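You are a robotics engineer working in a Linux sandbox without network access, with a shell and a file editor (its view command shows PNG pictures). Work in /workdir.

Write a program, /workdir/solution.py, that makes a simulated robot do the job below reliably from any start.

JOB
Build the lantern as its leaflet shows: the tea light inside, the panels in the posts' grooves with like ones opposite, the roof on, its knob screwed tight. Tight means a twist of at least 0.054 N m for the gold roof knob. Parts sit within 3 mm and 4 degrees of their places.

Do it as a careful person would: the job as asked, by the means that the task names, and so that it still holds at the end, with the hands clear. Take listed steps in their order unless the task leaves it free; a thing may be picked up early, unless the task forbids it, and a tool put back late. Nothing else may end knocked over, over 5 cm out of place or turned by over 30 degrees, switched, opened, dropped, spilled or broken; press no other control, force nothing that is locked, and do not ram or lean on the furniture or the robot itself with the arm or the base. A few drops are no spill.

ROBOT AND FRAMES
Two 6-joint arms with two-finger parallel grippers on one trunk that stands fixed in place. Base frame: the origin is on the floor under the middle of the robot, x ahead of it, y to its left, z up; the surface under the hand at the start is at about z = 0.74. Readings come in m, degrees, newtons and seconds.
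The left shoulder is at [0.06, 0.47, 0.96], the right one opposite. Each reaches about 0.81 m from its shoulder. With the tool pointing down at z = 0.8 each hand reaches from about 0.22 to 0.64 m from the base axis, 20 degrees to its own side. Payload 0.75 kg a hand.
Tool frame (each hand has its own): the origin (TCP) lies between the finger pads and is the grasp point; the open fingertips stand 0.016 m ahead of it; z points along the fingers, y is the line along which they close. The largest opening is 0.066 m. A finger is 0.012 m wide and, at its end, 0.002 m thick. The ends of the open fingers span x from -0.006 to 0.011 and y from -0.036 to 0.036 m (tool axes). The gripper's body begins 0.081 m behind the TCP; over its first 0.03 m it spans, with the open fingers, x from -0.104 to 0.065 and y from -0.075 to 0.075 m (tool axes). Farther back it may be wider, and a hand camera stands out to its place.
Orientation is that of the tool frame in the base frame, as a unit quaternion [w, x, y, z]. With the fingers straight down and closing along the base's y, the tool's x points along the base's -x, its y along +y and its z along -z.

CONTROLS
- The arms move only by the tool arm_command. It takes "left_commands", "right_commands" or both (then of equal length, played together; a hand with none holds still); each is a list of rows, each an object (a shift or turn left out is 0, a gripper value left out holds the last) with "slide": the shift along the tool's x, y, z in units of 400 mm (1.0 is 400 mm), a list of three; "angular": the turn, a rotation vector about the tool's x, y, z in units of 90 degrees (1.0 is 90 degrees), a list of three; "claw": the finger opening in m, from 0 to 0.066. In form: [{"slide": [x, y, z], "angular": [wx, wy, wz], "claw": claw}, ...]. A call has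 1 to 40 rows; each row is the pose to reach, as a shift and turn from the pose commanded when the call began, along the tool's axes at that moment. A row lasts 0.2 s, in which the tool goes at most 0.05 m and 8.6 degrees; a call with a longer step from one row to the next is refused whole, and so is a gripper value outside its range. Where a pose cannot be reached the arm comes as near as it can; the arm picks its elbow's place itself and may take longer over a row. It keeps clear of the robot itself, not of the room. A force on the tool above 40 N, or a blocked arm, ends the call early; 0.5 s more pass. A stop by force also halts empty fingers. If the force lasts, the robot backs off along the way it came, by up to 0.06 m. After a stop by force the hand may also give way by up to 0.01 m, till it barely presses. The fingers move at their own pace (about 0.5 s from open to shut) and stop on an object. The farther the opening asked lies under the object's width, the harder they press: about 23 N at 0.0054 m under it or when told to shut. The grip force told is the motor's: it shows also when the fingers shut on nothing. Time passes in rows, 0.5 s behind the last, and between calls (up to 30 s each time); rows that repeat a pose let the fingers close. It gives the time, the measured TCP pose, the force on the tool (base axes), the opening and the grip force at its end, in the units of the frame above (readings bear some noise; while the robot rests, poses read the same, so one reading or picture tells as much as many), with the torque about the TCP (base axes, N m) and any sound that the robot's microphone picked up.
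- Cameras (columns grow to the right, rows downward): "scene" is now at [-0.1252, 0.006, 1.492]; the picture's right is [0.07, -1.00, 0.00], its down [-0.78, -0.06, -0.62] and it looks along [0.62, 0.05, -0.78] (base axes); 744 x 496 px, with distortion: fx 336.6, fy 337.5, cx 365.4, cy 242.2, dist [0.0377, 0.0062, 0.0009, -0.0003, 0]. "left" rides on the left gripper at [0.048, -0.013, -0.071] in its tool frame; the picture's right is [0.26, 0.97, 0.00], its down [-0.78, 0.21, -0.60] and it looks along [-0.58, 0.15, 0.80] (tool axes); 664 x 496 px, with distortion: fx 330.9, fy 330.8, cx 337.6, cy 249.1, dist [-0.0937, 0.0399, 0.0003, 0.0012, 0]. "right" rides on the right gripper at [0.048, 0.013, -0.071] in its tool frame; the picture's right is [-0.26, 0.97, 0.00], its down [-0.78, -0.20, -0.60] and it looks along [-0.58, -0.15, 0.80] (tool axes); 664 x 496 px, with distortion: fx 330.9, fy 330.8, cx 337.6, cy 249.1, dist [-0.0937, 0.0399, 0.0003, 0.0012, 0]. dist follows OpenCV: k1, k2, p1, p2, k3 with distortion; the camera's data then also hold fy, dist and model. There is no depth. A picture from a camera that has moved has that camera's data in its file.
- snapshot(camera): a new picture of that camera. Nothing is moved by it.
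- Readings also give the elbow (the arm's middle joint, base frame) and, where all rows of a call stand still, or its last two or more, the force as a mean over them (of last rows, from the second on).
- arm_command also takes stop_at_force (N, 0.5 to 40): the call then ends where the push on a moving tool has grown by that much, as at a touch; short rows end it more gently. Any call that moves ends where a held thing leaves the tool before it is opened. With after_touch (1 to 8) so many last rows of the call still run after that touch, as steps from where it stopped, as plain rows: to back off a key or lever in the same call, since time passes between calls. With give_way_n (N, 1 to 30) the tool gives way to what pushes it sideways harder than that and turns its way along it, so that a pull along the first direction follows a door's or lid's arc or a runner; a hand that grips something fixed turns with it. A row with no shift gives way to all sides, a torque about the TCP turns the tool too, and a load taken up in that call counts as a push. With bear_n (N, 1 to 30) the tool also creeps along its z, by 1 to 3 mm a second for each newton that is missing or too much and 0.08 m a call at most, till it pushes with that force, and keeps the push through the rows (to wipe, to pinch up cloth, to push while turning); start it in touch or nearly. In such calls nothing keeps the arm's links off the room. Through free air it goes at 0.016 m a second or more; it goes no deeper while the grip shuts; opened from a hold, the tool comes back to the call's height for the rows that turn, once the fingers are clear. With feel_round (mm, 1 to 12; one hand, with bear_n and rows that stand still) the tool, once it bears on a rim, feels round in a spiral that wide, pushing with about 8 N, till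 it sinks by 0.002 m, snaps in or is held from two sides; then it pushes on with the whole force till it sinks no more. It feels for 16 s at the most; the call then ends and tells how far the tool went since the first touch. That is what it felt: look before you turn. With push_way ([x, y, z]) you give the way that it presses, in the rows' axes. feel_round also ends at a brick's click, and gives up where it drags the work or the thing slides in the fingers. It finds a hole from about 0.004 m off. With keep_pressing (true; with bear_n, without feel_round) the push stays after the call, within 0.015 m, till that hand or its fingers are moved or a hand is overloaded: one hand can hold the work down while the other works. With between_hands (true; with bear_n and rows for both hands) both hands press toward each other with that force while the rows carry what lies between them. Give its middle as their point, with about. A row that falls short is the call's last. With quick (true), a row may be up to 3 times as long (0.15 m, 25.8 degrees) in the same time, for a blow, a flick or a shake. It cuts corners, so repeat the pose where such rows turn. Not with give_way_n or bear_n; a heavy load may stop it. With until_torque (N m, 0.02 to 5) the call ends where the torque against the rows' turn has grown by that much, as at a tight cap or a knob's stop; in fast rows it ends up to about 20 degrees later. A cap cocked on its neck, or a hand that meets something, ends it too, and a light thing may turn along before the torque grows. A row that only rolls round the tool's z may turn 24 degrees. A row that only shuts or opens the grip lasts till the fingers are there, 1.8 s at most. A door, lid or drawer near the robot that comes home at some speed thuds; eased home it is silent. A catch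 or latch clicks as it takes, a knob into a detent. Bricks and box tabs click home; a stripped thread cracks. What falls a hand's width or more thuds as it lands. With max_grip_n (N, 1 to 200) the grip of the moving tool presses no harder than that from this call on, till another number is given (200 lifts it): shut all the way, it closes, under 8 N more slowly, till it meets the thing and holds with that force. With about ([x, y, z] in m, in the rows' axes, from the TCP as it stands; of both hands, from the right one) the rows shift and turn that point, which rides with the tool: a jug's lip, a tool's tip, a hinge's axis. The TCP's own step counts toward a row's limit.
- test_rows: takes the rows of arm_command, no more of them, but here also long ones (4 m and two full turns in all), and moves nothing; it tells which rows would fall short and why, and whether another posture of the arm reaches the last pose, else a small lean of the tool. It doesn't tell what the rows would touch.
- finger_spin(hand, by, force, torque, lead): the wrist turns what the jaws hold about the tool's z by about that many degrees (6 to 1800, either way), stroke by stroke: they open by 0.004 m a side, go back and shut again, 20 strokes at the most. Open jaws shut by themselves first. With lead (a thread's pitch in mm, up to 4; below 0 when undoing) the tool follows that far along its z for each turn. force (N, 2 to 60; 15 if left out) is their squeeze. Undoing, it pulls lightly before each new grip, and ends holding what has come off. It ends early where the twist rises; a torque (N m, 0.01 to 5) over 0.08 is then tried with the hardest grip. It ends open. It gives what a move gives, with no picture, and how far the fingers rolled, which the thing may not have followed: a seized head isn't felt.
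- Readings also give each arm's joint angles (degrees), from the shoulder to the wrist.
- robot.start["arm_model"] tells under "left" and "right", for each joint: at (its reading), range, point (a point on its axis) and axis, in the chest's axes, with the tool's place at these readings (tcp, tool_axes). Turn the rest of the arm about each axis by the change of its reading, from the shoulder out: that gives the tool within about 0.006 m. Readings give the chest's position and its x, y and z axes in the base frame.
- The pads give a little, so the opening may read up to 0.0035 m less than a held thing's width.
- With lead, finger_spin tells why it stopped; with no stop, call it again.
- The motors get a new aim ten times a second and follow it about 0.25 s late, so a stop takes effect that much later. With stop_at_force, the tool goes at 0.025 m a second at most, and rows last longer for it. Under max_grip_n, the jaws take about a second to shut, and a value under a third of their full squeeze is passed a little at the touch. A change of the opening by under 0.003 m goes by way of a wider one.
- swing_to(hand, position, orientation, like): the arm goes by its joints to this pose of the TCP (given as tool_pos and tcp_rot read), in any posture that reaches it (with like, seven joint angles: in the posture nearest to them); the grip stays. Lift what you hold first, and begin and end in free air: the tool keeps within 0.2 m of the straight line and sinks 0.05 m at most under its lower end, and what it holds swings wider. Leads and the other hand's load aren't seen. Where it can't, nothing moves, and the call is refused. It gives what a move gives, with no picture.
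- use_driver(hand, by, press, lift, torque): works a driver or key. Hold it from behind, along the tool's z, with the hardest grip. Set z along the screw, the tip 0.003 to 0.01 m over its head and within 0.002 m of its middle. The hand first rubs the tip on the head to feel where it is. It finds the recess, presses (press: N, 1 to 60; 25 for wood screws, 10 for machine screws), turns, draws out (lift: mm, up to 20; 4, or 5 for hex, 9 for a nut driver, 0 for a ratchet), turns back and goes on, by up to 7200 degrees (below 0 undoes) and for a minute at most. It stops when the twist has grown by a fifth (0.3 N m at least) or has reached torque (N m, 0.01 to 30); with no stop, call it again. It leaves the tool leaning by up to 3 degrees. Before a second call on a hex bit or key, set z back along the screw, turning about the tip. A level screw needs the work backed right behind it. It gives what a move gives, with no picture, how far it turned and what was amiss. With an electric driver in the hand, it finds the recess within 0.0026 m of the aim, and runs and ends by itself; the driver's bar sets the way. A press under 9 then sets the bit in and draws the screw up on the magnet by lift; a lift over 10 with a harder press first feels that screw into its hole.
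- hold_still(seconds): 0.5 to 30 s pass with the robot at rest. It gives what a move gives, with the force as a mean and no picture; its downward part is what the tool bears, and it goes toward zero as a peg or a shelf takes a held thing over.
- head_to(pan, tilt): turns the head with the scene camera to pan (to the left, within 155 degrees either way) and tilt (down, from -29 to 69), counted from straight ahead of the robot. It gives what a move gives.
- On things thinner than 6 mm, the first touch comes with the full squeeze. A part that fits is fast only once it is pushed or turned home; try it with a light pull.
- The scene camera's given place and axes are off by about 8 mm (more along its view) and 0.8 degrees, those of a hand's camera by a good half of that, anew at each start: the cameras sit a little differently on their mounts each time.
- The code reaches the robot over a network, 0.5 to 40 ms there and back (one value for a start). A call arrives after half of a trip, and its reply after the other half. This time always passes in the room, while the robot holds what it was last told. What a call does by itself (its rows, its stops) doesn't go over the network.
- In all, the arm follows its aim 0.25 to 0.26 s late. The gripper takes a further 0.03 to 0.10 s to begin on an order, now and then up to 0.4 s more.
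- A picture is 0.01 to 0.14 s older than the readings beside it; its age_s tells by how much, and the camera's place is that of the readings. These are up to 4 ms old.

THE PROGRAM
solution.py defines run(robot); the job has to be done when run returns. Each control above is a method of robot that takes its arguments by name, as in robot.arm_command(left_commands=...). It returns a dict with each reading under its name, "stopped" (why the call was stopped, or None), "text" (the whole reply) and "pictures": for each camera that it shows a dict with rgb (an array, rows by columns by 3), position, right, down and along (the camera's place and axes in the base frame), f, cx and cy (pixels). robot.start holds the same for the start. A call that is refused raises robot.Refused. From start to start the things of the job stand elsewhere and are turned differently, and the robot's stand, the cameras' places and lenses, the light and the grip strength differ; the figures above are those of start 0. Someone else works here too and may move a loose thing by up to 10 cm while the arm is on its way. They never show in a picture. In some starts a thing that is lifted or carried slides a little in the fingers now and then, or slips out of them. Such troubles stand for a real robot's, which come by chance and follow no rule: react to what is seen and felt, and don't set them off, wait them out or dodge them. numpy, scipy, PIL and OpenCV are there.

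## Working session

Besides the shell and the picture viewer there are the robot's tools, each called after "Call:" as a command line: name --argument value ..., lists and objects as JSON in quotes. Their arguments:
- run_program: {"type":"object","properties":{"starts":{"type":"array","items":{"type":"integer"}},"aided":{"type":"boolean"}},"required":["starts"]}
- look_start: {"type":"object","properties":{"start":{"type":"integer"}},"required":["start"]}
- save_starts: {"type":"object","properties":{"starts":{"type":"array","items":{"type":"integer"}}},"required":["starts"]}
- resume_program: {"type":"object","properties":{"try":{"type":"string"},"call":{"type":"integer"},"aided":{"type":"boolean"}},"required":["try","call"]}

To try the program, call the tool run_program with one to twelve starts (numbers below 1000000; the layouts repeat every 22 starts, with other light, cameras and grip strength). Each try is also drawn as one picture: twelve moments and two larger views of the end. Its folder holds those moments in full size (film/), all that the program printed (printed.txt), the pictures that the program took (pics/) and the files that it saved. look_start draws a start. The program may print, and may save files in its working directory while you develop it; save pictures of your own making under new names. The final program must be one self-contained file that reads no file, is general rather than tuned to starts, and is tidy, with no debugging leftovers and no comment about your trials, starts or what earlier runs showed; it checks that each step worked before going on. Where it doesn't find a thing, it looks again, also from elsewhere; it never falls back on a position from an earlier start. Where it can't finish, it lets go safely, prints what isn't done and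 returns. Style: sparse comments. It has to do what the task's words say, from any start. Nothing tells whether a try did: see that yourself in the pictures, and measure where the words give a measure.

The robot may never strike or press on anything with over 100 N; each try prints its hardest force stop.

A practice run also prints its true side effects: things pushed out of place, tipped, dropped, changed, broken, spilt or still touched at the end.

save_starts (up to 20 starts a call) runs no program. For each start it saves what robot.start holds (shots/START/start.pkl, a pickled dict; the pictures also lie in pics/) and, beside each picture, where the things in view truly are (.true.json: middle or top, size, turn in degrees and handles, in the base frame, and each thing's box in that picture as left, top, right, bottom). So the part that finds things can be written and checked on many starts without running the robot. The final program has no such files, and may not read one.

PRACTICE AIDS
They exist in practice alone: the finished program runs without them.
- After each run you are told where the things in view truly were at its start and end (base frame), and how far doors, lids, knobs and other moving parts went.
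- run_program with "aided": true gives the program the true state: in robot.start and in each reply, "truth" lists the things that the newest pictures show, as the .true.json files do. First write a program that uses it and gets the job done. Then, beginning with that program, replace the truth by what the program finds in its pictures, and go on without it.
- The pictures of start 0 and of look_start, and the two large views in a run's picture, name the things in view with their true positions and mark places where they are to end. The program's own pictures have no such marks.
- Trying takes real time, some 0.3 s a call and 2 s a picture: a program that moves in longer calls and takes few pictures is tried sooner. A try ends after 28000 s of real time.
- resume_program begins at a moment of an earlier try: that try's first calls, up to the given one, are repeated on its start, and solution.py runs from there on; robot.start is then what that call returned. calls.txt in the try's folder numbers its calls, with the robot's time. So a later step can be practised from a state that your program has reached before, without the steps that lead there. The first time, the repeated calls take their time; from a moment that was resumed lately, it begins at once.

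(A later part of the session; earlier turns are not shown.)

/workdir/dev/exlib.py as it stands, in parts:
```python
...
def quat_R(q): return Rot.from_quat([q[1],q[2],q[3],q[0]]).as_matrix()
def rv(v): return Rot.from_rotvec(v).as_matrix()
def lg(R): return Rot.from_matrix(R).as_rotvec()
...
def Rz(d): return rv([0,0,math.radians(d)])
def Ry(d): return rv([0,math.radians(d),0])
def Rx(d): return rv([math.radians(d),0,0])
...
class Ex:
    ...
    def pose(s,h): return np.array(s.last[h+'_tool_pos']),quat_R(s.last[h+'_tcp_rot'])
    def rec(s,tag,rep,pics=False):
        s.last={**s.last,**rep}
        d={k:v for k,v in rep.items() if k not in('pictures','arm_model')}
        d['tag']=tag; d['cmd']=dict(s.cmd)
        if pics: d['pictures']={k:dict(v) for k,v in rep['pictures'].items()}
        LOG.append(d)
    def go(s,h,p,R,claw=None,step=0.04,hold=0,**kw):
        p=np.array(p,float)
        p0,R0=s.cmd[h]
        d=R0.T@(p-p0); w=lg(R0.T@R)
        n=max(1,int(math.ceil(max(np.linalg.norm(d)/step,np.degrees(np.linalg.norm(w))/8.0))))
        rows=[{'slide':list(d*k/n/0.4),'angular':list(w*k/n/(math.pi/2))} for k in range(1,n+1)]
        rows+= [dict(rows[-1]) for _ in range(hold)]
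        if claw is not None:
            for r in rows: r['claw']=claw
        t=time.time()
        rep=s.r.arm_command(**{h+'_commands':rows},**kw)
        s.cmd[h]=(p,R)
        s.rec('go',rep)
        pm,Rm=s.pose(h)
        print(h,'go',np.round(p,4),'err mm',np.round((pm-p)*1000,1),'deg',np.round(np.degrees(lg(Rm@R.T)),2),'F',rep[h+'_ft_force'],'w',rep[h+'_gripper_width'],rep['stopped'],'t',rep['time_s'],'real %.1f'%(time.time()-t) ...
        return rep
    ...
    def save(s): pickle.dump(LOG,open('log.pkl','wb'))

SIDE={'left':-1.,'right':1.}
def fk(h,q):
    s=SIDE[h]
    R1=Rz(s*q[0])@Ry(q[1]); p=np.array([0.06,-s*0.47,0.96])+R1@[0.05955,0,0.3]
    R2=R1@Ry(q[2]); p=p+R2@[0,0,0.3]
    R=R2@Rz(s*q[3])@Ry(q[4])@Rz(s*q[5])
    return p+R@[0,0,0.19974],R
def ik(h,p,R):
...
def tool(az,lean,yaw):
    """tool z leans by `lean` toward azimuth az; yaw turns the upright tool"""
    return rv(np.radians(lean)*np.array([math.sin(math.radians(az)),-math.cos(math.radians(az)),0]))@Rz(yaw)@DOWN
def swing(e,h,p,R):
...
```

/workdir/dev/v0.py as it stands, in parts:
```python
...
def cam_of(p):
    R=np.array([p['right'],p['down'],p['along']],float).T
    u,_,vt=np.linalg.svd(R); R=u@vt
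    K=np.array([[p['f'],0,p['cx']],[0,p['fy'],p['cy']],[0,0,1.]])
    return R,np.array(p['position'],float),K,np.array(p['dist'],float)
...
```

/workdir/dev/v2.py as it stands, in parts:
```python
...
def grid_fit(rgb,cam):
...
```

```bash
cd /workdir/dev; cat > a1.py <<'EOF'
from v2 import *
import sys
from scipy.optimize import least_squares
def joints(l,h):
    q=np.array(l[h+'_joint angles'])[[0,1,3,4,5,6]]
    p=np.array(l[h+'_tool_pos']);R=quat_R(l[h+'_tcp_rot'])
    def f(x):
        a,b=fk(h,x); return np.r_[(a-p)/3e-5,lg(b@R.T)/6e-4,(x-q)/0.03]
    return least_squares(f,q).x
D={}
for run,O in (('006_start1',[0.4,0.02,0.752]),('006_start3',[0.45,-0.03,0.752])):
    L=pickle.load(open(f'../runs/{run}/log.pkl','rb'))
    for h in ('left','right'): D[run,h]=[]
    for i,l in enumerate(L):
        if 'pictures' not in l: continue
        (h,p),=l['pictures'].items(); m=L[i-1]
        q=joints(m,h); qc=ik(h,*m['cmd'][h])[0]; qp=joints(L[i-3],h) if L[i-2]['tag']=='cal' else joints(L[i-2],h)
        c0=cam_of(p); c0=(c0[0],c0[1]-O,*c0[2:])
        c1,inf=grid_fit(p['rgb'],c0)
        D[run,h].append(dict(q=q,qc=qc,qp=qp,R0=c0[0],t0=c0[1]+O,R=c1[0],t=c1[1]+O,ok=inf['inl']/inf['n'],n=inf['n'],tag=m['tag'],age=p['age_s']))
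pickle.dump(D,open('cal.pkl','wb'))
for k in [('006_start1','right')]:
    for d in D[k]: print(d['tag'][:2],np.round(d['q']).astype(int),np.round(d['q']-d['qc'],2),''.join('+' if v>0 else '-' for v in d['q']-d['qp']),np.round(np.degrees(lg(d['R']@d['R0'].T)),1),np.round((d['t']-d['t0'])*1e3,1),round(d['ok'],2))
for k in D: print(k,sorted([round(d['ok'],2) for d in D[k]])[:5],min(d['n'] for d in D[k]))
EOF
python3 a1.py
```

```text
sw [  37   33   62   -6   89 -131] [ 0.17  0.13  0.84  0.03 -0.15  0.37] -+--+- [-3.5 -3.6 -0.9] [ 0.8 12.2  7.7] 0.99
sw [ 60  34  59 -17  77 -29] [-0.23  0.47  0.48  0.35  0.19 -0.61] ++---+ [-1.1 -4.4 -0.8] [-4.8  7.2  5.4] 0.99
sw [54 36 59 34 78 59] [ 0.14  0.3   0.48 -0.54 -0.01 -0.31] -+-+++ [-3.5 -3.3 -0.5] [-10.3   4.3  -8. ] 0.99
go [54 30 73 37 77 53] [ 0.46  2.73 -0.19 -0.3   0.03  0.66] --++-- [-3.8 -3.3 -0.1] [-9.9  3.9 -7.6] 0.96
sw [50 13 92  6 80 55] [ 0.01  2.47 -0.29  0.56  0.06 -0.34] --+-++ [-2.8 -4.  -0.2] [-5.2  4.3 -1.3] 0.97
sw [ 49  -2 120  20  43  61] [-0.01  1.94 -0.05 -0.19  0.31 -0.44] --++-+ [-2.6 -2.6  0.8] [-9.7  4.  -2.5] 1.0
sw [69 42 49 -8 98 41] [-0.2   0.14  0.89  0.41 -0.56  0.26] ++--+- [-1.3 -5.3 -1.1] [-8.3  6.1 -1.9] 1.0
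go [ 69  42  48 -10 101  44] [-0.16  0.48  0.78  0.37 -0.65 -0.28] ++--++ [-1.2 -5.5 -1. ] [-8.2  6.8 -2.4] 1.0
sw [ 32   9 106  22  60 148] [ 0.22  2.28 -0.22 -0.28  0.52 -0.19] --++-+ [-3.7 -1.8  0.6] [-3.5 10.1  1.6] 1.0
sw [  48   24   78  -14   86 -109] [-0.11  0.26  0.61  0.16 -0.29  0.38] ++--+- [-2.5 -4.5 -0.3] [  0.1 -12.2   8.8] 1.0
sw [ 47  38  57   1  86 117] [ 0.16  0.42  0.41 -0.14 -0.02 -0.38] -+-+++ [-3.1 -3.9 -1. ] [-7.3 11.2 -1.3] 1.0
go [ 43  35  65   3  83 115] [ 0.18  2.75  0.23 -0.28 -0.05  0.02] --++-- [-3.5 -3.7 -0.5] [-6.8 11.7 -1.4] 1.0
sw [ 31 -14 128  22  61 -19] [ 0.31  1.42  0.06 -0.26  0.06  0.44] --++-- [-3.6 -2.1  0.4] [-1.2 -2.5  0.7] 0.99
sw [ 64  18  91  -5  63 151] [-0.23  0.19  0.63  0.46 -0.15 -0.72] ++--++ [-1.4 -3.9  0.1] [-9.  12.   2.2] 1.0
sw [61 12 98 -4 57  0] [ 0.14  2.3   0.   -0.02  0.26  0.34] --++-- [-1.4 -3.7  0.3] [-2.   3.4  2. ] 1.0
go [ 63   4 110  -4  51   6] [-0.07  2.33 -0.5   0.24  0.74 -0.37] +-+--+ [-1.2 -3.6  0.6] [-1.8  3.   1.6] 1.0
sw [58 33 62  0 96 86] [ 0.13  0.06  1.01  0.01 -0.58 -0.35] -+-+++ [-2.4 -5.  -0.8] [-8.2  8.  -2.3] 0.99
sw [ 47  33  64 -19 101 -62] [ 0.11  2.49 -0.05  0.33 -0.17  0.51] -++-+- [-2.8 -5.  -0.3] [-1.1 12.1  8.5] 0.97
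sw [ 38  33  66   3  89 -52] [ 0.14  2.72 -0.07 -0.35  0.36 -0.25] --++-+ [-3.8 -3.6 -0.4] [0.9 5.6 4.8] 0.99
go [ 38  22  85   3  79 -56] [-0.19  2.68 -0.51  0.06  0.41  0.23] --++-- [-3.6 -3.3 -0.3] [2.6 5.7 5.5] 1.0
sw [ 41  21  88 -15  62 -86] [-0.12  2.52 -0.04  0.3   0.41  0.54] +-+--- [-2.3 -3.4  0.2] [ 0.4 11.7  9.8] 1.0
sw [ 65  12  99 -24  70 -40] [-0.15  2.44 -0.24  0.26 -0.17 -0.41] +-+-++ [-0.6 -4.5  0.7] [-0.8 10.8  8.4] 0.97
sw [ 69  12 106 -35  54 -91] [-0.25  1.31 -0.2   0.5   0.45  0.17] +-+--- [ 0.1 -3.8  1.3] [-6.  -8.6 10.1] 0.99
go [ 69   8 111 -32  55 -93] [-0.29  2.3  -0.29 -0.29 -0.3   0.21] +-+++- [-0.1 -3.9  1.3] [-4.7 -8.6 10.2] 1.0
sw [ 65  34  55 -11  96 -15] [ 0.14  0.29  0.65 -0.11  0.03 -0.25] -+-+++ [-1.3 -5.  -1.2] [-4.4  6.9  3.6] 0.99
sw [ 31  12  94  14  87 -54] [ 0.18  2.43 -0.4  -0.34  0.48  0.28] --++-- [-4.5 -2.7 -0. ] [3.3 2.2 3.3] 1.0
sw [ 58  15  91 -28  80 -28] [-0.28  0.05  0.76  0.58  0.15 -0.39] ++---+ [-1.2 -4.9  0.4] [-2.  10.6  8.8] 0.98
go [ 60   6 104 -29  76 -21] [-0.13  2.65 -0.98  0.51  0.63 -0.44] +-+--+ [-0.9 -4.9  0.7] [-1.1 10.2  8.7] 0.99
sw [ 43  38  56   7 111 -47] [ 0.2   0.27  0.67 -0.43 -0.26  0.27] -+-++- [-4.2 -4.2 -0.9] [-0.   7.1  2.8] 1.0
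sw [ 24   3 120  39  34 160] [ 0.29  1.97  0.03 -0.2   0.06 -0.39] --++-+ [-2.9 -0.8  1.4] [-4.7 12.1  4.4] 0.99
sw [47 40 59 28 97 61] [-0.14  0.33  0.54  0.   -0.22  0.3 ] ++--+- [-4.4 -3.5 -0.6] [-7.9  5.8 -6.2] 1.0
go [49 36 70 29 90 61] [-0.19  2.76 -0.19 -0.23  0.44 -0.68] +-++-+ [-4.3 -3.6  0.2] [-7.7  5.4 -6. ] 0.99
sw [ 38  20  95 -21  53 -91] [ 0.1   2.35  0.21  0.3  -0.07  0.16] --+--- [-2.1 -3.2  0.9] [  0.5 -11.6  10.7] 1.0
sw [ 20  12 105  37  50 124] [ 0.08  2.34 -0.04 -0.24  0.26 -0.63] --++-+ [-3.8 -0.6  0.9] [-6.8 11.9  0.4] 1.0
('006_start1', 'left') [np.float64(0.95), np.float64(0.97), np.float64(0.97), np.float64(0.97), np.float64(0.98)] 1802
('006_start1', 'right') [np.float64(0.96), np.float64(0.97), np.float64(0.97), np.float64(0.97), np.float64(0.98)] 1743
('006_start3', 'left') [np.float64(0.94), np.float64(0.97), np.float64(0.97), np.float64(0.98), np.float64(0.98)] 2021
('006_start3', 'right') [np.float64(0.96), np.float64(0.96), np.float64(0.97), np.float64(0.97), np.float64(0.98)] 1768
```

```bash
cd /workdir/dev; cat > a2.py <<'EOF'
from v2 import *
from scipy.optimize import least_squares
D=pickle.load(open('cal.pkl','rb'))
def chain(h,q):
    s=SIDE[h]; o=np.array([0.06,-s*0.47,0.96]); R0=Rz(s*q[0]); R1=R0@Ry(q[1]); e=o+R1@[0.05955,0,0.3]; R2=R1@Ry(q[2]); w=e+R2@[0,0,0.3]; R3=R2@Rz(s*q[3]); R=R3@Ry(q[4])@Rz(s*q[5])
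    return [o,o,e,w,w,w],[np.array([0,0,s]),R0[:,1],R0[:,1],s*R2[:,2],R3[:,1],s*R[:,2]],w+R[:,2]*0.19974,R
def torque(h,q):
    P,A,t,R=chain(h,q)
    ms=[(0.8,P[1]+0.68*(P[2]-P[1]),1),(0.75,P[2]+0.55*(P[3]-P[2]),2),(0.9,P[3]+R[:,2]*0.095,5)]
    return np.array([sum(A[j]@np.cross(c-P[j],[0,0,-9.81*m]) for m,c,k in ms if j<=k) for j in range(6)])
for k,L in D.items():
    h=k[1]
    t,R=fk(h,L[0]['q']); Rm=R.T@L[0]['R0']; tm=R.T@(L[0]['t0']-t)
    T=np.array([torque(h,d['q']) for d in L]); sg=np.array([np.sign(d['q']-d['qp']) for d in L])
    def res(x,mode,wrap=True):
        out=[]
        for d,tq,s in zip(L,T,sg):
            q=d['q']+x[:6]
            if 'g' in mode: q=q+x[12:18]*tq
            if 's' in mode: q=q+x[18:24]*s
            if 'b' in mode: q=q+x[24:30]*np.tanh(tq/0.05)
            t,R=fk(h,q); Rc=R@rv(np.radians(x[6:9]))@Rm; tc=t+R@(tm+x[9:12]/1e3)
            e=d['t']-tc; e[:2]-=np.round(e[:2]/S)*S
            out.append(np.r_[np.degrees(lg(d['R']@Rc.T))/0.1,e*1e3*(0.4 if wrap else 0.0)])
        return np.r_[np.ravel(out),x[:6]/3,x[6:9]/0.5,x[9:12]/4,x[12:]/1]
    print(k)
    x0=least_squares(res,np.zeros(30),args=('g',False)).x
    for mode in ('','g','gs','gb','gsb'):
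        x=least_squares(res,x0,args=(mode,),loss='soft_l1').x; r=res(x,mode)[:-30].reshape(-1,6)
        print('  ',mode.ljust(3),'rms deg',np.round(r[:,:3].std(0)*0.1,2),'mm',np.round(r[:,3:].std(0)/0.4,2))
        if mode=='gsb': print(np.round(x.reshape(5,6),2))
EOF
python3 a2.py
```

```text
('006_start1', 'left')
       rms deg [0.07 0.06 0.03] mm [0.4  0.47 0.36]
   g   rms deg [0.07 0.05 0.03] mm [0.44 0.48 0.31]
   gs  rms deg [0.07 0.05 0.03] mm [0.45 0.48 0.25]
   gb  rms deg [0.07 0.05 0.03] mm [0.44 0.48 0.32]
   gsb rms deg [0.07 0.05 0.03] mm [0.45 0.48 0.26]
[[ 0.07 -0.38  0.94 -0.02 -0.53 -1.89]
 [ 0.23  0.87  0.02 -6.48  3.87  6.17]
 [-0.    0.02 -0.2   0.12  0.01  0.  ]
 [-0.    0.02 -0.01 -0.01 -0.03 -0.01]
 [-0.   -0.04  0.1  -0.03  0.03  0.  ]]
('006_start1', 'right')
       rms deg [0.16 0.14 0.1 ] mm [1.17 1.   0.87]
   g   rms deg [0.17 0.12 0.09] mm [1.15 1.04 0.89]
   gs  rms deg [0.18 0.12 0.1 ] mm [0.98 0.96 0.92]
   gb  rms deg [0.17 0.13 0.1 ] mm [1.12 1.02 0.9 ]
   gsb rms deg [0.17 0.13 0.1 ] mm [0.93 0.95 0.95]
[[ 1.8   0.45  0.62 -4.78 -0.3   3.13]
 [-0.15 -0.01  0.1   3.32 -3.08 -4.93]
 [-0.    0.03 -0.36  0.26  1.17 -0.  ]
 [-0.02  0.07  0.02 -0.03  0.06 -0.04]
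 [-0.    0.05  0.07 -0.09 -0.09  0.  ]]
('006_start3', 'left')
       rms deg [0.1  0.12 0.12] mm [0.98 0.68 0.72]
   g   rms deg [0.09 0.11 0.12] mm [1.04 0.74 0.69]
   gs  rms deg [0.09 0.1  0.09] mm [0.85 0.74 0.71]
   gb  rms deg [0.09 0.11 0.12] mm [1.04 0.73 0.68]
   gsb rms deg [0.09 0.1  0.09] mm [0.84 0.74 0.72]
[[ 1.09  0.92 -1.15 -3.4   1.16 -1.75]
 [ 0.24 -0.61  0.01  0.76  2.61 -2.11]
 [-0.   -0.02  0.05  0.11  0.1   0.  ]
 [-0.06 -0.02 -0.07 -0.03 -0.03 -0.09]
 [-0.    0.1  -0.12  0.02  0.02  0.  ]]
('006_start3', 'right')
       rms deg [0.24 0.11 0.12] mm [1.7  1.79 1.73]
   g   rms deg [0.2  0.13 0.12] mm [1.68 1.96 1.54]
   gs  rms deg [0.18 0.13 0.1 ] mm [1.9  1.89 1.29]
   gb  rms deg [0.18 0.12 0.12] mm [1.71 2.03 1.42]
   gsb rms deg [0.18 0.11 0.09] mm [1.87 1.93 1.2 ]
[[ 0.09  1.1  -0.38 -0.87  2.35  1.25]
 [-0.09 -0.1   0.07 -0.24 -3.25 -0.92]
 [ 0.    0.01 -0.24 -0.21 -0.82 -0.  ]
 [-0.03 -0.26 -0.2  -0.02 -0.03 -0.07]
 [-0.    0.12 -0.04  0.2   0.15  0.  ]]
```

```bash
cd /workdir/dev; cat > a3.py <<'EOF'
from v2 import *
from scipy.optimize import least_squares
D=pickle.load(open('cal.pkl','rb'))
exec(open('a2.py').read().split('for k,L in')[0].split("'rb'))")[1])
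def fk2(h,q,g):
    s=SIDE[h]
    R1=rv(np.radians([g[3],g[4],0]))@Rz(s*q[0])@Ry(q[1]); p=np.array([0.06,-s*0.47,0.96])+g[:3]/1e3+R1@([0.05955,0,0.3]+g[5:8]/1e3)
    R2=R1@rv(np.radians([g[8],0,g[9]]))@Ry(q[2]); p=p+R2@([0,0,0.3]+g[10:13]/1e3)
    R3=R2@Rz(s*q[3]); p=p+R3@[g[13]/1e3,g[14]/1e3,0]
    R4=R3@Rx(g[15])@Ry(q[4]); p=p+R4@[g[16]/1e3,0,0]
    R=R4@Rx(g[17])@Rz(s*q[5])
    return p+R@[0,0,0.19974],R
for k,L in D.items():
    h=k[1]
    t,R=fk(h,L[0]['q']); Rm=R.T@L[0]['R0']; tm=R.T@(L[0]['t0']-t)
    T=np.array([torque(h,d['q']) for d in L]); qm=np.mean([d['q'] for d in L],0)
    def res(x,mode,wrap=True):
        out=[]
        for d,tq in zip(L,T):
            q=d['q']+x[:6]
            if 'g' in mode: q=q+x[12:18]*tq
            if 'k' in mode: q=q+x[18:24]*np.radians(d['q']-qm)
            if 'e' in mode: q=q+x[24:30]*np.sin(np.radians(d['q']))+x[30:36]*np.cos(np.radians(d['q']))
            t,R=fk2(h,q,x[36:]*('G' in mode)); Rc=R@rv(np.radians(x[6:9]))@Rm; tc=t+R@(tm+x[9:12]/1e3)
            e=d['t']-tc; e[:2]-=np.round(e[:2]/S)*S
            out.append(np.r_[np.degrees(lg(d['R']@Rc.T))/0.1,e*1e3*(2 if wrap else 0.0)])
        return np.r_[np.ravel(out),x[:6]/3,x[6:9]/0.5,x[9:12]/4,x[12:]/2]
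    print(k)
    x0=least_squares(res,np.zeros(54),args=('',False)).x
    for mode in ('','k','e','G','Gg'):
        x=least_squares(res,x0,args=(mode,),loss='soft_l1',max_nfev=15).x; r=res(x,mode)[:-54].reshape(-1,6)
        print('  ',mode.ljust(3),'rms deg',np.round(r[:,:3].std(0)*0.1,2),'mm',np.round(r[:,3:].std(0)/2,2))
        if mode=='Gg': print(np.round(x[:18],2),'\n',np.round(x[36:],2))
EOF
python3 a3.py
```

```text
('006_start1', 'left')
       rms deg [0.08 0.06 0.05] mm [0.26 0.45 0.3 ]
   k   rms deg [0.07 0.06 0.04] mm [0.26 0.41 0.22]
   e   rms deg [0.07 0.06 0.05] mm [0.26 0.4  0.22]
   G   rms deg [0.06 0.05 0.03] mm [0.23 0.27 0.22]
   Gg  rms deg [0.06 0.06 0.04] mm [0.85 1.17 0.41]
[ 0.23  0.29 -0.06  0.16 -0.39 -2.74  0.22  0.86 -0.68 -7.24  3.88  1.73 -0.   -0.01 -0.06  0.01 -0.13 -0.  ] 
 [-0.14 -0.12 -1.03  0.1  -0.17 -0.35 -0.12 -2.08 -0.13  0.08  0.62 -0.12 -0.36  0.79  0.51 -0.15  0.69 -0.02]
('006_start1', 'right')
       rms deg [0.24 0.22 0.1 ] mm [0.93 0.65 0.85]
   k   rms deg [0.25 0.19 0.1 ] mm [0.9  0.69 0.79]
   e   rms deg [0.24 0.21 0.09] mm [0.85 0.75 0.76]
   G   rms deg [0.07 0.07 0.05] mm [0.28 0.3  0.25]
   Gg  rms deg [0.07 0.06 0.05] mm [0.28 0.3  0.24]
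[ 1.44  0.58 -0.05 -4.31 -0.26  2.66 -0.06 -0.08  0.1   3.97 -4.46 -5.45  0.    0.01 -0.19 -0.04  0.04  0.  ] 
 [-3.48  3.47 -1.18 -0.32 -0.33  0.05  0.11 -0.02 -0.01 -0.04 -0.06  0.11  0.06  0.06 -0.04 -0.02  0.73  0.02]
('006_start3', 'left')
       rms deg [0.11 0.13 0.12] mm [0.89 0.64 0.65]
   k   rms deg [0.11 0.12 0.11] mm [0.78 0.63 0.49]
   e   rms deg [0.11 0.13 0.12] mm [0.78 0.62 0.41]
   G   rms deg [0.1  0.11 0.11] mm [0.74 0.51 0.32]
   Gg  rms deg [0.09 0.11 0.11] mm [0.74 0.51 0.31]
[ 1.22 -0.15 -0.77 -3.65  1.22 -1.68  0.24 -0.61  0.01  0.6   2.57  0.11  0.    0.    0.1   0.1   0.32  0.  ] 
 [ 1.74 -2.54 -0.59  0.14  0.31 -0.01  0.27 -0.3  -0.02  0.14 -0.25  0.27 -0.04 -0.56  0.03  0.01 -0.11  0.14]
('006_start3', 'right')
       rms deg [0.32 0.19 0.13] mm [0.94 1.88 1.63]
   k   rms deg [0.32 0.17 0.24] mm [0.85 1.18 0.79]
   e   rms deg [0.33 0.19 0.23] mm [0.79 1.13 0.78]
   G   rms deg [0.1  0.06 0.11] mm [0.52 0.4  0.34]
   Gg  rms deg [0.1  0.06 0.11] mm [0.54 0.53 0.33]
[ 0.5  -0.59 -0.03 -1.27  2.37  1.58 -0.08 -0.1   0.06 -1.33 -1.74  1.75  0.    0.   -0.04  0.2   0.11 -0.  ] 
 [ 6.68  1.78 -0.25 -0.2   0.79 -0.17 -0.76 -0.65  0.03 -0.16 -0.76 -0.76  0.31  0.37  0.06 -0.    0.29 -0.13]
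```

```bash
cd /workdir/dev; cat >> exlib.py <<'EOF'
import builtins
_out=open('out.txt','w')
def print(*a,**k): builtins.print(*a,file=_out,flush=True)
from scipy.optimize import least_squares
def joints(l,h):
    q=np.array(l[h+'_joint angles'])[[0,1,3,4,5,6]]
    p=np.array(l[h+'_tool_pos']);R=quat_R(l[h+'_tcp_rot'])
    def f(x):
        a,b=fk(h,x); return np.r_[(a-p)/3e-5,lg(b@R.T)/6e-4,(x-q)/0.03]
    return least_squares(f,q).x
def jrows(e,h,qs,claw=None,**kw):
    p0,R0=e.cmd[h]; rows=[]
    for q in qs:
        p,R=fk(h,q); rows.append({'slide':list(R0.T@(p-p0)/0.4),'angular':list(lg(R0.T@R)/(math.pi/2))})
        if claw is not None: rows[-1]['claw']=claw
    rep=e.r.arm_command(**{h+'_commands':rows},**kw); e.cmd[h]=(p,R); e.rec('j',rep); return rep
EOF
cat > e4.py <<'EOF'
def run(robot):
    np.set_printoptions(precision=2,suppress=True,linewidth=200)
    e=Ex(robot); h='right'
    p,R=np.array([0.45,-0.1,0.93]),tool(0,10,0)
    swing(e,h,p,R); q0=ik(h,p,R)[0]
    def show(t): print(t.ljust(12),e.last['time_s'],joints(e.last,h)-q0,'|',joints(e.last,h)-ik(h,*e.cmd[h])[0],e.last[h+'_ft_force'])
    show('swing')
    for s in (0.5,0.5,1,3,10):
        e.rec('h',robot.hold_still(seconds=s)); show('hold')
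    band=np.array([0.25,1.3,0.6,0.45,0.45,0.45])
    for k in (1,2,3,3.2,3.4,3.6,3.2,2.8,2.4,2,1.6,1.2,0.8,0.4,0):
        jrows(e,h,[q0+band*k]); show('step %.1f'%k)
        if k in (3,3.6,0): e.rec('h',robot.hold_still(seconds=1)); show('hold')
        if k in (3,3.6,0): e.rec('h',robot.hold_still(seconds=5)); show('hold')
    for rep,n in ((1,12),(2,10),(2,20),(3,13)):
        jrows(e,h,[q0+band*3]*2)
        qs=[q0+band*(-1)**i*1.8*(1-i/(n-1)) for i in range(n) for _ in range(rep)]
        jrows(e,h,qs); show('dither%d %d'%(rep,n))
    for n in (2,5,10,20):
        jrows(e,h,[q0-band*3]*3)
        jrows(e,h,[q0+band*(-3+3*(i+1)/n) for i in range(n)]); show('ramp%d'%n)
        e.rec('h',robot.hold_still(seconds=1)); show('hold')
    e.save()
EOF
cat exlib.py e4.py > ../solution.py
```

```text
(no output)
```

Call:
run_program --starts '[19]'

```text
start 19: the program crashed; ended at 52 s after 28 calls; force stops 0; side effects: none; picture: runs/007_start19/film.png
truly, at the start (base frame, m): battery tea light middle [0.328, 0.004, 0.771], turned -46.0 degrees; grooved corner post middle [0.31, -0.225, 0.809], turned 0.0 degrees; grooved corner post middle [0.31, -0.275, 0.809], turned 0.0 degrees; grooved corner post middle [0.31, -0.325, 0.809], turned 90.0 degrees; grooved corner post middle [0.31, -0.375, 0.809], turned -90.0 degrees; white snowflake panel middle [0.499, 0.07, 0.8], turned -90.0 degrees; red star panel middle [0.459, -0.35, 0.8], turned -90.0 degrees; white snowflake panel middle [0.499, -0.23, 0.8], turned -90.0 degrees; red star panel middle [0.459, 0.19, 0.8], turned -90.0 degrees; lantern roof middle [0.375, 0.13, 0.781], turned 162.0 degrees; gold roof knob middle [0.407, -0.205, 0.767], turned 93.0 degrees; lantern base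 middle [0.44, -0.08, 0.761], turned -90.0 degrees; blue project board middle [0.4, -0.08, 0.754], turned -90.0 degrees; address label middle [0.526, 0.36, 0.815], turned -90.0 degrees; lantern leaflet middle [0.726, -0.081, 0.873], turned -90.0 degrees; label feeder middle [0.566, 0.36, 0.777], turned -90.0 degrees
truly, at the end (base frame, m): battery tea light middle [0.328, 0.004, 0.771], turned -46.0 degrees; grooved corner post middle [0.31, -0.225, 0.809], turned 0.0 degrees; grooved corner post middle [0.31, -0.275, 0.809], turned 0.0 degrees; grooved corner post middle [0.31, -0.325, 0.809], turned 90.0 degrees; grooved corner post middle [0.31, -0.375, 0.809], turned -90.0 degrees; white snowflake panel middle [0.499, 0.07, 0.8], turned -90.0 degrees; red star panel middle [0.459, -0.35, 0.8], turned -90.0 degrees; white snowflake panel middle [0.499, -0.23, 0.8], turned -90.0 degrees; red star panel middle [0.459, 0.19, 0.8], turned -90.0 degrees; lantern roof middle [0.375, 0.13, 0.781], turned 162.0 degrees; gold roof knob middle [0.407, -0.205, 0.767], turned 93.0 degrees; lantern base middle [0.44, -0.08, 0.761], turned -90.0 degrees; blue project board middle [0.4, -0.08, 0.754], turned -90.0 degrees; lantern leaflet middle [0.726, -0.081, 0.873], turned -90.0 degrees; address label middle [0.526, 0.36, 0.815], turned -90.0 degrees; label feeder middle [0.566, 0.36, 0.777], turned -90.0 degrees
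Traceback (most recent call last):
  File "solution.py", line 110, in run
    jrows(e,h,[q0+band*3]*2)
    ~~~~~^^^^^^^^^^^^^^^^^^^
  File "solution.py", line 94, in jrows
    rep=e.r.arm_command(**{h+'_commands':rows},**kw); e.cmd[h]=(p,R); e.rec('j',rep); return rep
Refused: row 1 steps farther than a row can; nothing moved
```

```bash
cd /workdir; cat $(ls -dt runs/*/ | head -1)out.txt
```

```text
swing right [ 0.45 -0.1   0.93] [46.2 34.  65.4 -7.5 73.8 47.8] 0.539
   err mm [-2.6 -4.5 -6.5] deg [-0.55  1.28 -0.28] [45.8, 34.1, 0.0, 66.2, -7.0, 74.1, 47.6] None 1.6
swing        1.6 [-0.33  0.16  0.85  0.54  0.32 -0.2 ] | [-0.33  0.16  0.85  0.54  0.32 -0.2 ] [-5.4, -6.3, 0.2]
hold         2.7 [-0.31  0.24  0.7   0.49  0.29 -0.19] | [-0.31  0.24  0.7   0.49  0.29 -0.19] [-5.9, -5.6, -0.7]
hold         3.7 [-0.28  0.28  0.62  0.5   0.3  -0.18] | [-0.28  0.28  0.62  0.5   0.3  -0.18] [-5.1, -5.6, 0.5]
hold         5.3 [-0.26  0.3   0.57  0.47  0.28 -0.17] | [-0.26  0.3   0.57  0.47  0.28 -0.17] [-4.5, -5.8, 0.1]
hold         8.9 [-0.24  0.4   0.43  0.48  0.25 -0.17] | [-0.24  0.4   0.43  0.48  0.25 -0.17] [-4.3, -3.5, -0.6]
hold         19.4 [-0.12  0.57  0.2   0.21  0.27 -0.02] | [-0.12  0.57  0.2   0.21  0.27 -0.02] [-3.2, -3.5, 0.0]
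step 1.0     20.2 [0.05 1.33 1.03 0.51 0.17 0.23] | [-0.2   0.03  0.43  0.06 -0.28 -0.22] [-0.1, -1.5, 1.5]
step 2.0     20.9 [0.28 2.79 1.34 0.9  0.54 0.7 ] | [-0.22  0.19  0.14 -0.   -0.36 -0.2 ] [0.5, 0.5, 1.4]
step 3.0     21.9 [0.4  4.02 2.08 1.56 0.98 0.98] | [-0.35  0.12  0.28  0.21 -0.37 -0.37] [-0.1, -0.3, 1.9]
hold         23.5 [0.44 4.15 2.12 1.57 1.04 0.95] | [-0.31  0.25  0.32  0.22 -0.31 -0.4 ] [0.1, -0.3, 0.3]
hold         29.0 [0.49 4.26 2.25 1.57 1.07 1.03] | [-0.26  0.36  0.45  0.22 -0.28 -0.32] [-0.7, -0.6, 1.3]
step 3.2     29.8 [0.48 4.34 2.27 1.59 1.27 1.02] | [-0.32  0.18  0.35  0.15 -0.17 -0.42] [-2.2, -2.8, 1.4]
step 3.4     30.5 [0.61 4.47 2.45 1.6  1.25 1.03] | [-0.24  0.05  0.41  0.07 -0.28 -0.5 ] [1.0, -0.4, 2.6]
step 3.6     31.3 [0.75 4.78 2.57 1.56 1.26 1.65] | [-0.15  0.1   0.41 -0.06 -0.36  0.03] [0.4, -0.2, 2.8]
hold         32.9 [0.78 4.93 2.57 1.57 1.28 1.67] | [-0.12  0.25  0.41 -0.05 -0.34  0.05] [-1.2, -1.3, 0.6]
hold         38.4 [0.81 5.04 2.67 1.57 1.27 1.69] | [-0.09  0.36  0.51 -0.05 -0.35  0.07] [-2.0, -2.0, 1.3]
step 3.2     39.2 [0.8  5.08 2.61 1.57 1.47 1.68] | [0.   0.92 0.69 0.13 0.03 0.24] [-2.8, -3.1, -0.5]
step 2.8     39.9 [0.8  5.06 2.57 1.28 1.26 1.4 ] | [ 0.1   1.42  0.89  0.02 -0.    0.14] [-0.5, -0.7, -0.9]
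step 2.4     40.7 [0.69 5.03 1.94 1.28 1.19 1.22] | [0.09 1.91 0.5  0.2  0.11 0.14] [-1.9, -0.7, -2.0]
step 2.0     41.5 [0.62 5.01 1.77 1.08 1.21 0.78] | [ 0.12  2.41  0.57  0.18  0.31 -0.12] [-0.7, -0.2, -1.8]
step 1.6     42.2 [0.59 5.01 1.37 0.82 1.   0.8 ] | [0.19 2.93 0.41 0.1  0.28 0.08] [0.7, 0.2, -3.7]
step 1.2     43.0 [0.38 4.51 1.29 0.68 0.92 0.6 ] | [0.08 2.95 0.57 0.14 0.38 0.06] [1.2, 1.8, -2.4]
step 0.8     43.8 [0.38 4.12 0.87 0.47 0.88 0.6 ] | [0.18 3.08 0.39 0.11 0.52 0.24] [0.8, 0.5, -3.0]
step 0.4     44.5 [0.33 3.44 0.66 0.16 0.67 0.17] | [ 0.23  2.92  0.42 -0.02  0.49 -0.01] [2.3, 3.2, -2.7]
step 0.0     45.3 [ 0.22  2.76  0.65 -0.    0.32  0.08] | [ 0.22  2.76  0.65 -0.    0.32  0.08] [2.9, 2.4, -2.9]
hold         46.9 [ 0.25  2.73  0.59 -0.09  0.31  0.1 ] | [ 0.25  2.73  0.59 -0.09  0.31  0.1 ] [3.1, 2.6, -2.3]
hold         52.4 [ 0.22  2.53  0.43 -0.13  0.25  0.12] | [ 0.22  2.53  0.43 -0.13  0.25  0.12] [2.8, 2.7, -2.0]
```

```bash
cd /workdir/dev; cat > e4.py <<'EOF'
def run(robot):
    np.set_printoptions(precision=2,suppress=True,linewidth=200)
    e=Ex(robot); h='right'
    p,R=np.array([0.45,-0.1,0.93]),tool(0,10,0)
    swing(e,h,p,R); q0=ik(h,p,R)[0]
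    def show(t):
        pm,Rm=e.pose(h)
        print(t.ljust(14),e.last['time_s'],joints(e.last,h)-ik(h,*e.cmd[h])[0],(pm-e.cmd[h][0])*1e3,e.last[h+'_ft_force'])
    band=np.array([0.3,1.45,0.5,0.4,0.42,0.4])
    for rep,n,a in ((1,16,1.3),(2,10,1.3),(2,20,1.3),(1,40,1.3)):
      for sgn in (1,-1,1):
        jrows(e,h,[q0+band*sgn*k for k in (0.7,1.4,2,2)]); jrows(e,h,[q0+band*sgn*k for k in (1,0)])
        qs=[q0+band*np.array([1,1,-1,1,1,1])*(-1)**i*a*(1-0.5*i/(n-1))*(i<n-1) for i in range(n) for _ in range(rep)]
        jrows(e,h,qs); show('dither%d %d'%(rep,n))
    e.rec('h',robot.hold_still(seconds=5)); show('hold')
    for n in (3,8,20):
      for k in range(3):
        e.go(h,p+[0,0,0.04],R)
        qs=[ik(h,p+[0,0,0.04*(1-(i+1)/n)],R)[0] for i in range(n)]
        jrows(e,h,qs); show('down%d'%n)
    for k in range(12):
        jrows(e,h,[ik(h,p+[0,0,-0.002*(k+1)],R)[0]]); show('step')
    e.save()
EOF
sed -i "s/^        print(h,'go'/        if 0: print(h,'go'/" exlib.py
cat exlib.py e4.py > ../solution.py
```

```text
(no output)
```

Call:
run_program --starts '[19]'

```text
start 19: the program ran to its end; ended at 154 s after 68 calls; force stops 0; side effects: none; picture: runs/008_start19/film.png
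truly, at the start (base frame, m): battery tea light middle [0.328, 0.004, 0.771], turned -46.0 degrees; grooved corner post middle [0.31, -0.225, 0.809], turned 0.0 degrees; grooved corner post middle [0.31, -0.275, 0.809], turned 0.0 degrees; grooved corner post middle [0.31, -0.325, 0.809], turned 90.0 degrees; grooved corner post middle [0.31, -0.375, 0.809], turned -90.0 degrees; white snowflake panel middle [0.499, 0.07, 0.8], turned -90.0 degrees; red star panel middle [0.459, -0.35, 0.8], turned -90.0 degrees; white snowflake panel middle [0.499, -0.23, 0.8], turned -90.0 degrees; red star panel middle [0.459, 0.19, 0.8], turned -90.0 degrees; lantern roof middle [0.375, 0.13, 0.781], turned 162.0 degrees; gold roof knob middle [0.407, -0.205, 0.767], turned 93.0 degrees; lantern base middle [0.44, -0.08, 0.761], turned -90.0 degrees; blue project board middle [0.4, -0.08, 0.754], turned -90.0 degrees; address label middle [0.526, 0.36, 0.815], turned -90.0 degrees; lantern leaflet middle [0.726, -0.081, 0.873], turned -90.0 degrees; label feeder middle [0.566, 0.36, 0.777], turned -90.0 degrees
truly, at the end (base frame, m): battery tea light middle [0.328, 0.004, 0.771], turned -46.0 degrees; grooved corner post middle [0.31, -0.225, 0.809], turned 0.0 degrees; grooved corner post middle [0.31, -0.275, 0.809], turned 0.0 degrees; grooved corner post middle [0.31, -0.325, 0.809], turned 90.0 degrees; grooved corner post middle [0.31, -0.375, 0.809], turned -90.0 degrees; white snowflake panel middle [0.499, 0.07, 0.8], turned -90.0 degrees; red star panel middle [0.459, -0.35, 0.8], turned -90.0 degrees; white snowflake panel middle [0.499, -0.23, 0.8], turned -90.0 degrees; red star panel middle [0.459, 0.19, 0.8], turned -90.0 degrees; lantern roof middle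 [0.375, 0.13, 0.781], turned 162.0 degrees; gold roof knob middle [0.407, -0.205, 0.767], turned 93.0 degrees; lantern base middle [0.44, -0.08, 0.761], turned -90.0 degrees; blue project board middle [0.4, -0.08, 0.754], turned -90.0 degrees; lantern leaflet middle [0.726, -0.081, 0.873], turned -90.0 degrees; address label middle [0.526, 0.36, 0.815], turned -90.0 degrees; label feeder middle [0.566, 0.36, 0.777], turned -90.0 degrees
```

```bash
cd /workdir; cat $(ls -dt runs/*/ | head -1)out.txt
```

```text
swing right [ 0.45 -0.1   0.93] [46.2 34.  65.4 -7.5 73.8 47.8] 0.539
   err mm [-3.1 -4.6 -7. ] deg [-0.57  1.05 -0.05] [45.9, 33.9, 0.0, 66.7, -7.1, 73.7, 47.6] None 1.6
dither1 16     7.7 [ 0.02  2.03  0.62 -0.   -0.01  0.02] [ -3.   -2.9 -22.4] [4.5, 4.9, -0.7]
dither1 16     13.9 [-0.04  1.36  0.08  0.2   0.35  0.14] [ -1.9  -1.6 -13.4] [-4.4, -4.4, -1.0]
dither1 16     20.2 [-0.02  1.94  0.4   0.06  0.13 -0.13] [ -2.5  -2.6 -20.4] [-1.3, -0.2, -2.4]
dither2 10     27.0 [-0.13  1.72  0.11 -0.11  0.11 -0.07] [ -0.3  -2.6 -16.7] [0.9, 0.4, -0.7]
dither2 10     33.9 [ 0.11  1.41  0.21 -0.11  0.29  0.2 ] [ -2.4  -1.6 -14.4] [-1.5, -0.4, -0.9]
dither2 10     40.7 [0.09 1.38 0.18 0.08 0.49 0.21] [ -3.1  -1.7 -14.1] [-0.8, 0.9, 0.4]
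dither2 20     51.8 [ 0.    1.74  0.12  0.27  0.49 -0.11] [ -3.   -1.9 -17.2] [-0.4, -1.7, -1.2]
dither2 20     62.6 [-0.07  1.67  0.33  0.09  0.31 -0.11] [ -2.3  -2.9 -17.6] [2.5, 1.9, -0.2]
dither2 20     73.5 [ 0.05  1.74  0.    0.12  0.19 -0.11] [ -1.9  -0.7 -16.4] [1.3, 2.1, -0.6]
dither1 40     84.5 [0.03 2.04 0.22 0.06 0.43 0.1 ] [ -3.   -2.5 -20.4] [0.3, 1.3, -0.6]
dither1 40     95.6 [-0.01  1.43 -0.05  0.17  0.43 -0.01] [ -1.8  -1.3 -13.3] [-4.1, -4.5, -1.3]
dither1 40     106.5 [-0.    2.16  0.42  0.03 -0.    0.06] [ -2.4  -2.4 -22.5] [3.6, 2.6, 0.0]
hold           112.0 [-0.03  2.04  0.47  0.09 -0.15  0.09] [ -2.1  -2.2 -21.6] [2.6, 3.0, 0.3]
down3          114.1 [-0.05  1.62 -0.13  0.19  0.27 -0.19] [ -1.1  -1.  -14.6] [4.3, 4.3, 1.4]
down3          116.2 [-0.04  1.64  0.11  0.18  0.19 -0.22] [ -1.7  -1.5 -16.1] [4.5, 4.4, 1.0]
down3          118.3 [-0.04  1.57  0.19  0.15  0.18 -0.33] [ -1.8  -1.8 -15.9] [4.0, 4.8, 0.8]
down8          121.5 [-0.02  1.45 -0.2   0.15  0.28 -0.12] [ -0.9  -0.6 -12.7] [3.7, 3.5, 1.1]
down8          124.6 [-0.02  1.43 -0.31  0.17  0.39 -0.07] [ -0.9  -0.4 -11.9] [3.7, 3.9, 1.7]
down8          127.7 [-0.03  1.37  0.07  0.2   0.25 -0.18] [ -1.7  -1.3 -13.4] [3.4, 4.5, 1.3]
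down20         133.2 [-0.05  1.29 -0.09  0.17  0.17 -0.23] [ -0.8  -0.7 -11.7] [3.6, 3.7, 1.8]
down20         138.7 [-0.02  1.23  0.14  0.18  0.17 -0.22] [ -1.7  -1.2 -12.4] [3.0, 3.7, 2.3]
down20         144.2 [-0.04  1.12 -0.08  0.16  0.32 -0.19] [ -1.1  -1.  -10.2] [3.5, 3.5, 1.3]
step           144.9 [-0.05  1.07  0.02  0.18  0.19 -0.06] [ -1.1  -1.  -10.3] [3.2, 2.9, 1.6]
step           145.8 [-0.02  1.01  0.05  0.12  0.23 -0.07] [-1.3 -1.1 -9.9] [1.7, 2.1, 2.0]
step           146.6 [-0.04  0.96 -0.22  0.15  0.31 -0.11] [-0.6 -0.5 -8. ] [2.2, 0.2, 1.5]
step           147.3 [-0.04  0.84 -0.29  0.17  0.39 -0.15] [-0.6 -0.4 -6.5] [0.9, 1.8, 0.9]
step           148.1 [-0.03  0.75 -0.42  0.17  0.43 -0.23] [-0.3 -0.  -4.9] [1.3, 1.9, 2.1]
step           148.8 [-0.02  0.75 -0.01  0.17  0.14 -0.17] [-1.  -0.5 -7.1] [0.7, 2.0, 2.7]
step           149.6 [-0.03  0.68 -0.22  0.18  0.33 -0.21] [-0.7 -0.3 -5.3] [0.7, 0.5, 2.2]
step           150.6 [-0.06  0.53  0.18  0.17  0.09 -0.18] [-1.1 -1.2 -6.1] [-0.4, -1.3, 1.7]
step           151.3 [-0.07  0.47 -0.07  0.19  0.26 -0.22] [-0.7 -0.8 -4.2] [-0.2, -0.1, 1.8]
step           152.1 [-0.04  0.45 -0.27  0.18  0.33 -0.24] [-0.4 -0.1 -2.9] [0.1, -0.5, 2.1]
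step           152.9 [-0.03  0.37 -0.02  0.16  0.22 -0.2 ] [-0.9 -0.6 -3.5] [0.5, -0.2, 3.0]
step           153.7 [-0.01  0.42 -0.21  0.14  0.28 -0.23] [-0.5 -0.1 -2.9] [0.7, 0.3, 2.8]
```

```bash
cd /workdir/dev; sed -i "s/^_out=open('out.txt','w')/_out=open('out.txt','w') if 'runs' in __import__('os').getcwd() else None/" exlib.py; cat > a4.py <<'EOF'
from v2 import *
D=pickle.load(open('cal.pkl','rb'))
exec(open('a2.py').read().split('for k,L in')[0].split("'rb'))")[1])
for j in range(6):
  for k,L in D.items():
    h=k[1]
    T=np.array([torque(h,d['q']) for d in L])[:,j]; dq=np.array([d['q']-d['qp'] for d in L])[:,j]; e=np.array([d['q']-d['qc'] for d in L])[:,j]
    ok=np.abs(dq)>2; s=np.sign(dq)
    A=np.c_[T,s,s*np.abs(T)][ok] if j in(1,2,3,4) else np.c_[T*0,s,T*0][ok]
    x=np.linalg.lstsq(A,e[ok],rcond=None)[0]
    print(j,k,np.round(x,3),'res',np.round((A@x-e[ok]).std(),2),'T',np.round([T.min(),T.max()],2))
EOF
python3 a4.py
```

```text
0 ('006_start1', 'left') [ 0.    -0.201  0.   ] res 0.08 T [0. 0.]
0 ('006_start1', 'right') [ 0.    -0.169  0.   ] res 0.07 T [0. 0.]
0 ('006_start3', 'left') [ 0.    -0.223  0.   ] res 0.09 T [0. 0.]
0 ('006_start3', 'right') [ 0.   -0.19  0.  ] res 0.08 T [0. 0.]
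1 ('006_start1', 'left') [ 0.19  -0.521 -0.095] res 0.11 T [4.   9.36]
1 ('006_start1', 'right') [ 0.185 -0.868 -0.052] res 0.14 T [3.31 9.03]
1 ('006_start3', 'left') [ 0.18  -0.617 -0.066] res 0.19 T [5.45 9.95]
1 ('006_start3', 'right') [ 0.19  -0.827 -0.055] res 0.13 T [3.84 8.86]
2 ('006_start1', 'left') [ 0.071  0.803 -0.356] res 0.18 T [3.29 3.99]
2 ('006_start1', 'right') [ 0.076 -3.028  0.705] res 0.22 T [3.5 4. ]
2 ('006_start3', 'left') [ 0.083 -0.183 -0.067] res 0.31 T [3.5  4.12]
2 ('006_start3', 'right') [ 0.064 -1.704  0.314] res 0.18 T [3.46 4.05]
3 ('006_start1', 'left') [ 0.499 -0.264 -0.093] res 0.2 T [-0.34  0.38]
3 ('006_start1', 'right') [ 0.299 -0.234 -0.07 ] res 0.14 T [-0.48  0.37]
3 ('006_start3', 'left') [ 0.547 -0.188 -0.473] res 0.17 T [-0.31  0.39]
3 ('006_start3', 'right') [ 0.556 -0.222  0.265] res 0.17 T [-0.48  0.38]
4 ('006_start1', 'left') [ 0.32  -0.298 -0.151] res 0.2 T [-0.47  0.38]
4 ('006_start1', 'right') [-0.371 -0.204 -0.89 ] res 0.22 T [-0.34  0.24]
4 ('006_start3', 'left') [ 0.088 -0.244 -0.339] res 0.29 T [-0.15  0.4 ]
4 ('006_start3', 'right') [-0.01  -0.222 -0.583] res 0.16 T [-0.36  0.23]
5 ('006_start1', 'left') [ 0.    -0.384  0.   ] res 0.17 T [-0.  0.]
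5 ('006_start1', 'right') [ 0.    -0.366  0.   ] res 0.15 T [-0.  0.]
5 ('006_start3', 'left') [ 0.    -0.364  0.   ] res 0.14 T [-0.  0.]
5 ('006_start3', 'right') [ 0.    -0.258  0.   ] res 0.14 T [-0.  0.]
```

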